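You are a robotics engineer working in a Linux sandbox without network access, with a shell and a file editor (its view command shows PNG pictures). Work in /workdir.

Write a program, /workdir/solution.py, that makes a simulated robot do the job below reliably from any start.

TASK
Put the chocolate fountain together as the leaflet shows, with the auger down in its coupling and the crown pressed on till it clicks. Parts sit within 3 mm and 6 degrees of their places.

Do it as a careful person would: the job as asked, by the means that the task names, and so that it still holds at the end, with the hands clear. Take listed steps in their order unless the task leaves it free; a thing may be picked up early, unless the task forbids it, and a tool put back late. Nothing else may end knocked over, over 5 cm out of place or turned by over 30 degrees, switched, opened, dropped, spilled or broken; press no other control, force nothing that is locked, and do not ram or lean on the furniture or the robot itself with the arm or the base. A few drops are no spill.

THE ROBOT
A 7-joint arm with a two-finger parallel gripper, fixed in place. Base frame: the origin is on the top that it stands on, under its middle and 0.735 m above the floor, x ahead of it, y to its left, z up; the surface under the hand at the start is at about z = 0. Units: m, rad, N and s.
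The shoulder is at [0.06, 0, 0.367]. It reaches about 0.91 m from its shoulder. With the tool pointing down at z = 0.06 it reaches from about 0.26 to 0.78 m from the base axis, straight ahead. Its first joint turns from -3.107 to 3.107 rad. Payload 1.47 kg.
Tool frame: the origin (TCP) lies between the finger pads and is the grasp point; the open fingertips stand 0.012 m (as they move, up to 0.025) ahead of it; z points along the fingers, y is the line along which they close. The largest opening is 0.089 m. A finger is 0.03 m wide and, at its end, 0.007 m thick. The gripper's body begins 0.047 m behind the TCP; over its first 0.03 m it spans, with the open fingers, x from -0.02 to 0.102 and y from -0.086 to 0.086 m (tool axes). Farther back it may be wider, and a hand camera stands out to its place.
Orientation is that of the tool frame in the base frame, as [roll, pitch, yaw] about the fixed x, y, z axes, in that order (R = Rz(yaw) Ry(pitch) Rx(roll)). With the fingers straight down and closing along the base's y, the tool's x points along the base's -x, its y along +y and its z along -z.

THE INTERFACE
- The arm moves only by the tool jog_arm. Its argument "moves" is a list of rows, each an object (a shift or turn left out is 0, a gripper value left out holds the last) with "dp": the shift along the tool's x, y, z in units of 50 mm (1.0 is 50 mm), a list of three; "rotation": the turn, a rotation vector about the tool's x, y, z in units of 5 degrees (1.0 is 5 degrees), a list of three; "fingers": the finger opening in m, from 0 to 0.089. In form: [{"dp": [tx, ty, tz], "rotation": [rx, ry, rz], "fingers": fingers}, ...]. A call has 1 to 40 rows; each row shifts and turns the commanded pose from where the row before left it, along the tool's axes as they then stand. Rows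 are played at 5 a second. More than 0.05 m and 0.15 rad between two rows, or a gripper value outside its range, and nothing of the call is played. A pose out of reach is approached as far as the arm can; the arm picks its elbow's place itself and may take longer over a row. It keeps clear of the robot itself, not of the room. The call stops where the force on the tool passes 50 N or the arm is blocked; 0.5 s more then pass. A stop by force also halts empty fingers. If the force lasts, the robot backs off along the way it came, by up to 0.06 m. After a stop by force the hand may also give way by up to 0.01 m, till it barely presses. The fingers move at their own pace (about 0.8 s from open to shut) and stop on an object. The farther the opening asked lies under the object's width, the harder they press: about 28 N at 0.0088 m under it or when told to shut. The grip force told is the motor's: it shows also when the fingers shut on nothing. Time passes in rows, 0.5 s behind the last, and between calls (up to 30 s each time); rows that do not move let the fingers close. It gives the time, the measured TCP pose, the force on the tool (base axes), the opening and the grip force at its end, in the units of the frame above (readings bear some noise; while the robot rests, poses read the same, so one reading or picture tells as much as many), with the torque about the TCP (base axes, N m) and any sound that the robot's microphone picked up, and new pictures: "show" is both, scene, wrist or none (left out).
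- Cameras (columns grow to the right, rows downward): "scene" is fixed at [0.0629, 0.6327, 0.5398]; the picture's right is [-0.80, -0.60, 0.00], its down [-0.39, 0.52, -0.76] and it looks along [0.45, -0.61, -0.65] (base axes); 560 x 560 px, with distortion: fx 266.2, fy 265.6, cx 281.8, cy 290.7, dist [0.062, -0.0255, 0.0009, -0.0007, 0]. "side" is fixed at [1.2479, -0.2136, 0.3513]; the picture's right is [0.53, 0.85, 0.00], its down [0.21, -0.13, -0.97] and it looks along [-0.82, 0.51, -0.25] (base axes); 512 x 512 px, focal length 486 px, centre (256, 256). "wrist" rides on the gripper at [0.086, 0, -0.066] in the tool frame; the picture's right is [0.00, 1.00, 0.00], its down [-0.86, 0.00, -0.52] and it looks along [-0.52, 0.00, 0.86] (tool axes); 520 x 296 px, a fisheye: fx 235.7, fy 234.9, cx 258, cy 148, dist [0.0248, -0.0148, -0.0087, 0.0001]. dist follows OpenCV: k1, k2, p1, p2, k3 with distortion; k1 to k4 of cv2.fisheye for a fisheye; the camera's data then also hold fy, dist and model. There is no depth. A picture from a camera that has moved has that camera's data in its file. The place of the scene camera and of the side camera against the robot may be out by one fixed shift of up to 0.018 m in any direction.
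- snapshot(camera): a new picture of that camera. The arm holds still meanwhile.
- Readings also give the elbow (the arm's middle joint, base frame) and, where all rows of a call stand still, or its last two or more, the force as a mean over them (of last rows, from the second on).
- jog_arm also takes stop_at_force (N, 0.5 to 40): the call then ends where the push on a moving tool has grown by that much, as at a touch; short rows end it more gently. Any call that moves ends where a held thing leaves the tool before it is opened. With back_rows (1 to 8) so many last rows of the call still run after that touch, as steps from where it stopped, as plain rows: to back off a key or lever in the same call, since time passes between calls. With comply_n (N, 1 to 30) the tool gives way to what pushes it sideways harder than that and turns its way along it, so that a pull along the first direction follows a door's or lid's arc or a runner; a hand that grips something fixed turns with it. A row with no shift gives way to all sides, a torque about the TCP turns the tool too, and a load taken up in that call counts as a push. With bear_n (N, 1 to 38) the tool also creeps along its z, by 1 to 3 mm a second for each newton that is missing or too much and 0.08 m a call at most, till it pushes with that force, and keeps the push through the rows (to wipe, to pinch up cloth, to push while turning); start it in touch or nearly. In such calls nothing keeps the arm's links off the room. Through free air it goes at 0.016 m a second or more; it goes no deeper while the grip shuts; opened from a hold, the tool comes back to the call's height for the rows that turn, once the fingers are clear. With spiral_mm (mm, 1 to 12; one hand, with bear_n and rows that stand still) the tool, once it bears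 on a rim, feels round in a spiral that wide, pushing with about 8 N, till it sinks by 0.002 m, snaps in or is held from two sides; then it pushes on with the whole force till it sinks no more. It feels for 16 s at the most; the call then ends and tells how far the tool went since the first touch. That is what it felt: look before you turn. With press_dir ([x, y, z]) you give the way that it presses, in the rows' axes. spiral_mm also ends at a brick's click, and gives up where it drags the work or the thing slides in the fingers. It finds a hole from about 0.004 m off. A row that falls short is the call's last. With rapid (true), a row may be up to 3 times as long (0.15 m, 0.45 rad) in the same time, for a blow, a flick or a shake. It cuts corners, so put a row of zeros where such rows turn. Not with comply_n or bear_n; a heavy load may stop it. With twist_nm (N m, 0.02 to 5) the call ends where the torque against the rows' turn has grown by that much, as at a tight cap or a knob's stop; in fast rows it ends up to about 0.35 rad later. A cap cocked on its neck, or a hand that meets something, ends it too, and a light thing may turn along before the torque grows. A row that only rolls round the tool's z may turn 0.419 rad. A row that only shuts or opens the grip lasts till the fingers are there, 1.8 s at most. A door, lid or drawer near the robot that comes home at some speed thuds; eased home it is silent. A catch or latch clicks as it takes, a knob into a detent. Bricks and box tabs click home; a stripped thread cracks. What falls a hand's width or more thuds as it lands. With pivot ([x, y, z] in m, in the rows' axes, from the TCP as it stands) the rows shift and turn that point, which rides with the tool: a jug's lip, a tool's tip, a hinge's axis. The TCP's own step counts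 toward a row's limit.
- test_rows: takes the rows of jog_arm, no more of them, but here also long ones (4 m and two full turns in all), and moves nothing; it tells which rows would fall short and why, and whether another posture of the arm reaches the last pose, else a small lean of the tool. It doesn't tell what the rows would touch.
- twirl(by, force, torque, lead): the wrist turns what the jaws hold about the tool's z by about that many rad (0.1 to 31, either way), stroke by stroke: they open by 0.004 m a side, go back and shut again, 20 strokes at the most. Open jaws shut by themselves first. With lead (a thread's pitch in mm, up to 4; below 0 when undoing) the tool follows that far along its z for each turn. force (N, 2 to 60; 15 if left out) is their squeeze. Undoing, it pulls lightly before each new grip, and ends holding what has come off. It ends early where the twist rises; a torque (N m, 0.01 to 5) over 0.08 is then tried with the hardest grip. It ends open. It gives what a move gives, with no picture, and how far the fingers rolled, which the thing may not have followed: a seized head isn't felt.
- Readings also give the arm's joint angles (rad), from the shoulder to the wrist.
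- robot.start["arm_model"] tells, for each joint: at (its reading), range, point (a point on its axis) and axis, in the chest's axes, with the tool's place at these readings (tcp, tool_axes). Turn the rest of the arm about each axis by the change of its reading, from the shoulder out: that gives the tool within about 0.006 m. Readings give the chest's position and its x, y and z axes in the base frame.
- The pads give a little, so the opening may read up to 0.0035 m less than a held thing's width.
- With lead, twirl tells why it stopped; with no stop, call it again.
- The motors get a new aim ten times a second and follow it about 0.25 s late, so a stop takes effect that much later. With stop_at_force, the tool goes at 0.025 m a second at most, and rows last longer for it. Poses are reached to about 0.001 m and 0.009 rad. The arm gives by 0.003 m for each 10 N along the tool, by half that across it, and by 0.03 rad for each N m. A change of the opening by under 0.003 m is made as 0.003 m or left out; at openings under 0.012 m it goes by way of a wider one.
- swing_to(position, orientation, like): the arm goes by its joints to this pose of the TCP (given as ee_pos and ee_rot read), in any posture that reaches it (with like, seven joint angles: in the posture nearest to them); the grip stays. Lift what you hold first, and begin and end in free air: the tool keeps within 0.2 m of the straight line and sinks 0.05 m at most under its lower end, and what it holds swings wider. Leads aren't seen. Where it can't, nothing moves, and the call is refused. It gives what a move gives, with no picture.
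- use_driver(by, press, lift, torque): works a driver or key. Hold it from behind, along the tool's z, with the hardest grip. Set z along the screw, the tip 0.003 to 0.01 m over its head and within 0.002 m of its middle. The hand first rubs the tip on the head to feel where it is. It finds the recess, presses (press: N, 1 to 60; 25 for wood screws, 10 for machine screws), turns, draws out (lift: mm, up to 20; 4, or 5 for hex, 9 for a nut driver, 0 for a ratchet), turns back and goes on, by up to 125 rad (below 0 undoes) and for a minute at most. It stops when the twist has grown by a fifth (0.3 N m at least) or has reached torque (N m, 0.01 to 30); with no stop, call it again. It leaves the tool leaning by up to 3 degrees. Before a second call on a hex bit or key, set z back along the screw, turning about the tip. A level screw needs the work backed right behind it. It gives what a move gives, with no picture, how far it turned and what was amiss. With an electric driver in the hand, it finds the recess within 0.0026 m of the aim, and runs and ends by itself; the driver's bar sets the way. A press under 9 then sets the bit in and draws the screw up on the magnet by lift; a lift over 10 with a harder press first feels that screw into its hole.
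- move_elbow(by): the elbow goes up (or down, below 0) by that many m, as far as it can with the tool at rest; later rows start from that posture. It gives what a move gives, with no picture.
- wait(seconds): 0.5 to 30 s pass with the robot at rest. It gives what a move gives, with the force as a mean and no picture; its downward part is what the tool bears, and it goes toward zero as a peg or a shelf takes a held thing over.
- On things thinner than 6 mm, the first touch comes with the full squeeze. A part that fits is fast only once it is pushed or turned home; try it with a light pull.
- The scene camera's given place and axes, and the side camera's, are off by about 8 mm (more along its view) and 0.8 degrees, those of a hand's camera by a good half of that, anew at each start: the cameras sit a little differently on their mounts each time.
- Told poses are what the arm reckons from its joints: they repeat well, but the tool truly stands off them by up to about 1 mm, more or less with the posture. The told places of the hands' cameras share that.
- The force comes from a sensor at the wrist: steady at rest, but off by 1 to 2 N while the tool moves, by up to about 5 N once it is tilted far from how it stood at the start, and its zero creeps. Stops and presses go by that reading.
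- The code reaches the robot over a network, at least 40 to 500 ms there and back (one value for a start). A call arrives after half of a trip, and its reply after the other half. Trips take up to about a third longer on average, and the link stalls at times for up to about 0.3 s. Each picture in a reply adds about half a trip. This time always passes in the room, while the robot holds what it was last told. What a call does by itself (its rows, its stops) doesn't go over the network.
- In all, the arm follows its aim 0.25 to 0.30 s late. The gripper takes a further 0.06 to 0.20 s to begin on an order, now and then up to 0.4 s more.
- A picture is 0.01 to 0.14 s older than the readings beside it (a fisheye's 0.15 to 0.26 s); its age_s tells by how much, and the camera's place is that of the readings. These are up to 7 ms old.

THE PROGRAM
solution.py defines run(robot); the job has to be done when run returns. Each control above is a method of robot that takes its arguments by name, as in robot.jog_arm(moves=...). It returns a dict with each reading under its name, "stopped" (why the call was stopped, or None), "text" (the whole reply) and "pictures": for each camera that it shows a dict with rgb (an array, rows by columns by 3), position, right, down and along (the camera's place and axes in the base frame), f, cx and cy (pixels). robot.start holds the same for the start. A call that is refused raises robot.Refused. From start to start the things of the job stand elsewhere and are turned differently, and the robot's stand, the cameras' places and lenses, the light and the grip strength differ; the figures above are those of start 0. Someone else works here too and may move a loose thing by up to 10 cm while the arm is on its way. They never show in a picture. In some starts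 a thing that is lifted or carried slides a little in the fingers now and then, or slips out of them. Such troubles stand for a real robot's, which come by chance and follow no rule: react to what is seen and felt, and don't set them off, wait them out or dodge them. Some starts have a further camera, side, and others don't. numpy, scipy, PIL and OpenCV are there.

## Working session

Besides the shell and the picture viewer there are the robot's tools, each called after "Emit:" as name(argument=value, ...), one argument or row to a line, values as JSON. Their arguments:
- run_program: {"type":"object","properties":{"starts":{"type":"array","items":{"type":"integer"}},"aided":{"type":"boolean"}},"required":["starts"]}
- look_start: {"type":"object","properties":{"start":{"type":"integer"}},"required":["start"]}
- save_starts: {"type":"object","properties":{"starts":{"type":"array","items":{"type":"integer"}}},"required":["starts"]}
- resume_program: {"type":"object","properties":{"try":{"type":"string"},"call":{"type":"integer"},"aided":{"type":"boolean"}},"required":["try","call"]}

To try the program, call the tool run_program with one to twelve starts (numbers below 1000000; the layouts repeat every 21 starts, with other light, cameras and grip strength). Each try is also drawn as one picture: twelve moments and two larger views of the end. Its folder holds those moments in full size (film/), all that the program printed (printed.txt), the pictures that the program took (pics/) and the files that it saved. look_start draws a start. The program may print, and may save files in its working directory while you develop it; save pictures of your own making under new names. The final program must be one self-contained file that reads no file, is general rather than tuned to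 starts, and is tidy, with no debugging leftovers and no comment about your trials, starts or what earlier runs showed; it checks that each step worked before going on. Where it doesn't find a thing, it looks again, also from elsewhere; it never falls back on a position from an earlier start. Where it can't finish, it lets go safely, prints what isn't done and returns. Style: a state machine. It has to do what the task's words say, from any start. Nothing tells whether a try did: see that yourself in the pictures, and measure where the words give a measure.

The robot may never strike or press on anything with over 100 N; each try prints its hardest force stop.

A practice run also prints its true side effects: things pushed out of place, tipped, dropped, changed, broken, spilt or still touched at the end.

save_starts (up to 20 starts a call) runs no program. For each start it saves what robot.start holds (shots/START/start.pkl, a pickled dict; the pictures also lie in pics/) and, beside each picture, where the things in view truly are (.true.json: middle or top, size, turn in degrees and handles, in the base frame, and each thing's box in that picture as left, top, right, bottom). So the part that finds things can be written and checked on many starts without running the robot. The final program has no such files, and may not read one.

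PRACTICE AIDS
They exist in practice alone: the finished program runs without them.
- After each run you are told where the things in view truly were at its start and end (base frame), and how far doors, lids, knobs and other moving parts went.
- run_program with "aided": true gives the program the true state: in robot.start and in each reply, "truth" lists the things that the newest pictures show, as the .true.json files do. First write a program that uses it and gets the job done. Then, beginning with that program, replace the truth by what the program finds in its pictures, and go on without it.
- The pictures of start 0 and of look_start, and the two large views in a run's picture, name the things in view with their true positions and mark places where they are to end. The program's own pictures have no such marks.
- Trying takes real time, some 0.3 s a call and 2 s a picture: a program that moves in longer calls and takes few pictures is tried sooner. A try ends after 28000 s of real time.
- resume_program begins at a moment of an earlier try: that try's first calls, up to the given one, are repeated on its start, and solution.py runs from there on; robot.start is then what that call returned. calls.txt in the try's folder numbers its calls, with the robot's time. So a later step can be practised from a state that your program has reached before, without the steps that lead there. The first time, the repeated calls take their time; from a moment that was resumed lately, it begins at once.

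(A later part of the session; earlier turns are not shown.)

View /workdir/runs/048_start305/film.png

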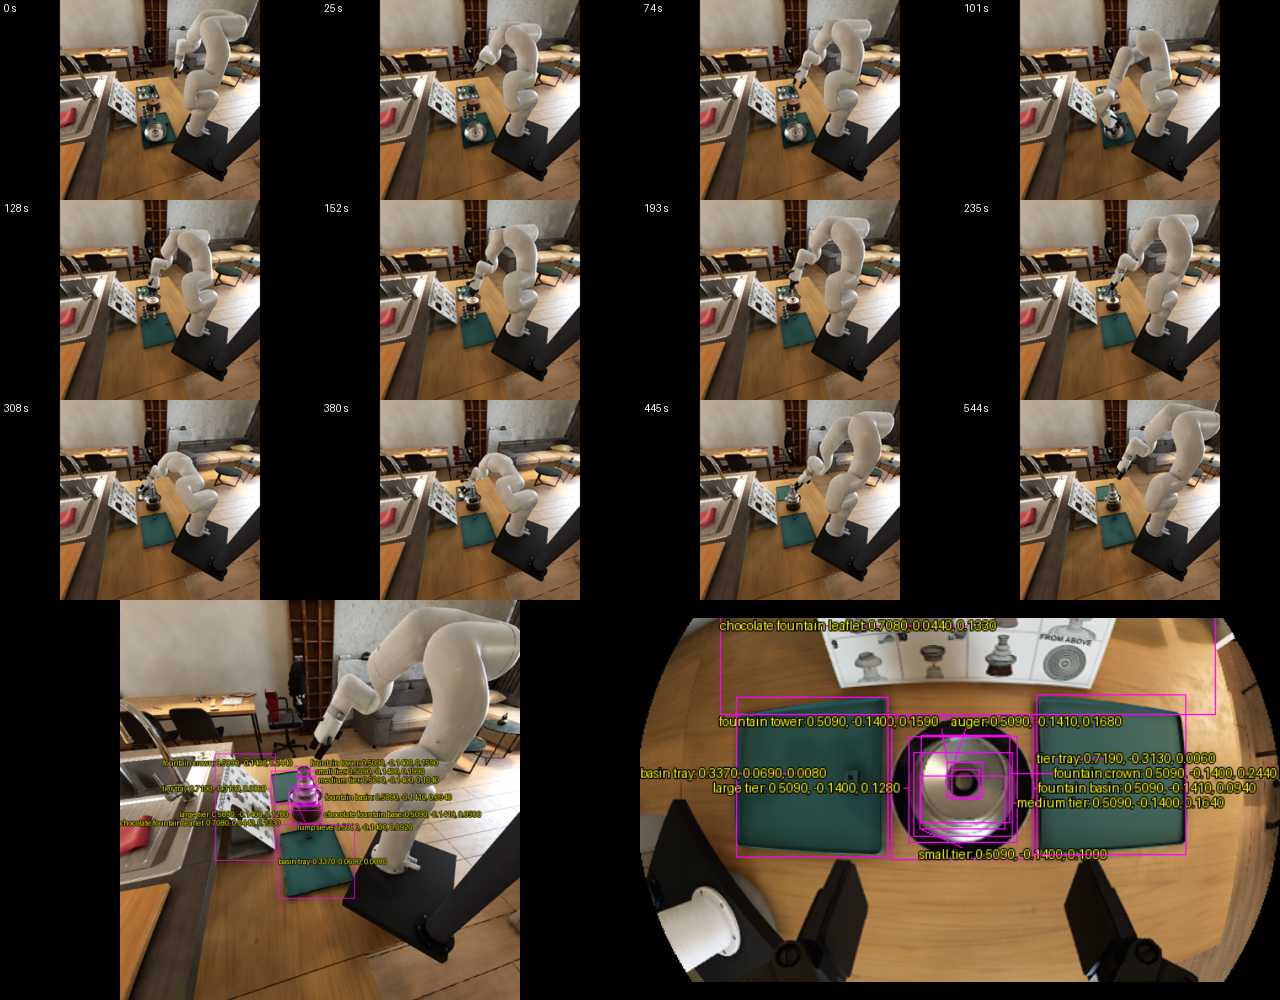

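```bash
cd /workdir && md5sum solution.py runs/048_start391/solution.py; grep -c "pickle\|truth\|open(\|imwrite" solution.py; cat runs/048_start*/printed.txt | cut -c1-70 | sort | uniq -c
```

```text
7d81f9a3e58739d232e51d0e69f18560  solution.py
7d81f9a3e58739d232e51d0e69f18560  runs/048_start391/solution.py
0
     12 The fountain is together and its crown has clicked.
      1 carry, large tier: a swing was stopped: the held thing left the tool; 
      1 carry, medium tier: a swing was stopped: the held thing left the tool;
      1 lift, medium tier: a move was stopped: stopped in row 3: the held thin
```

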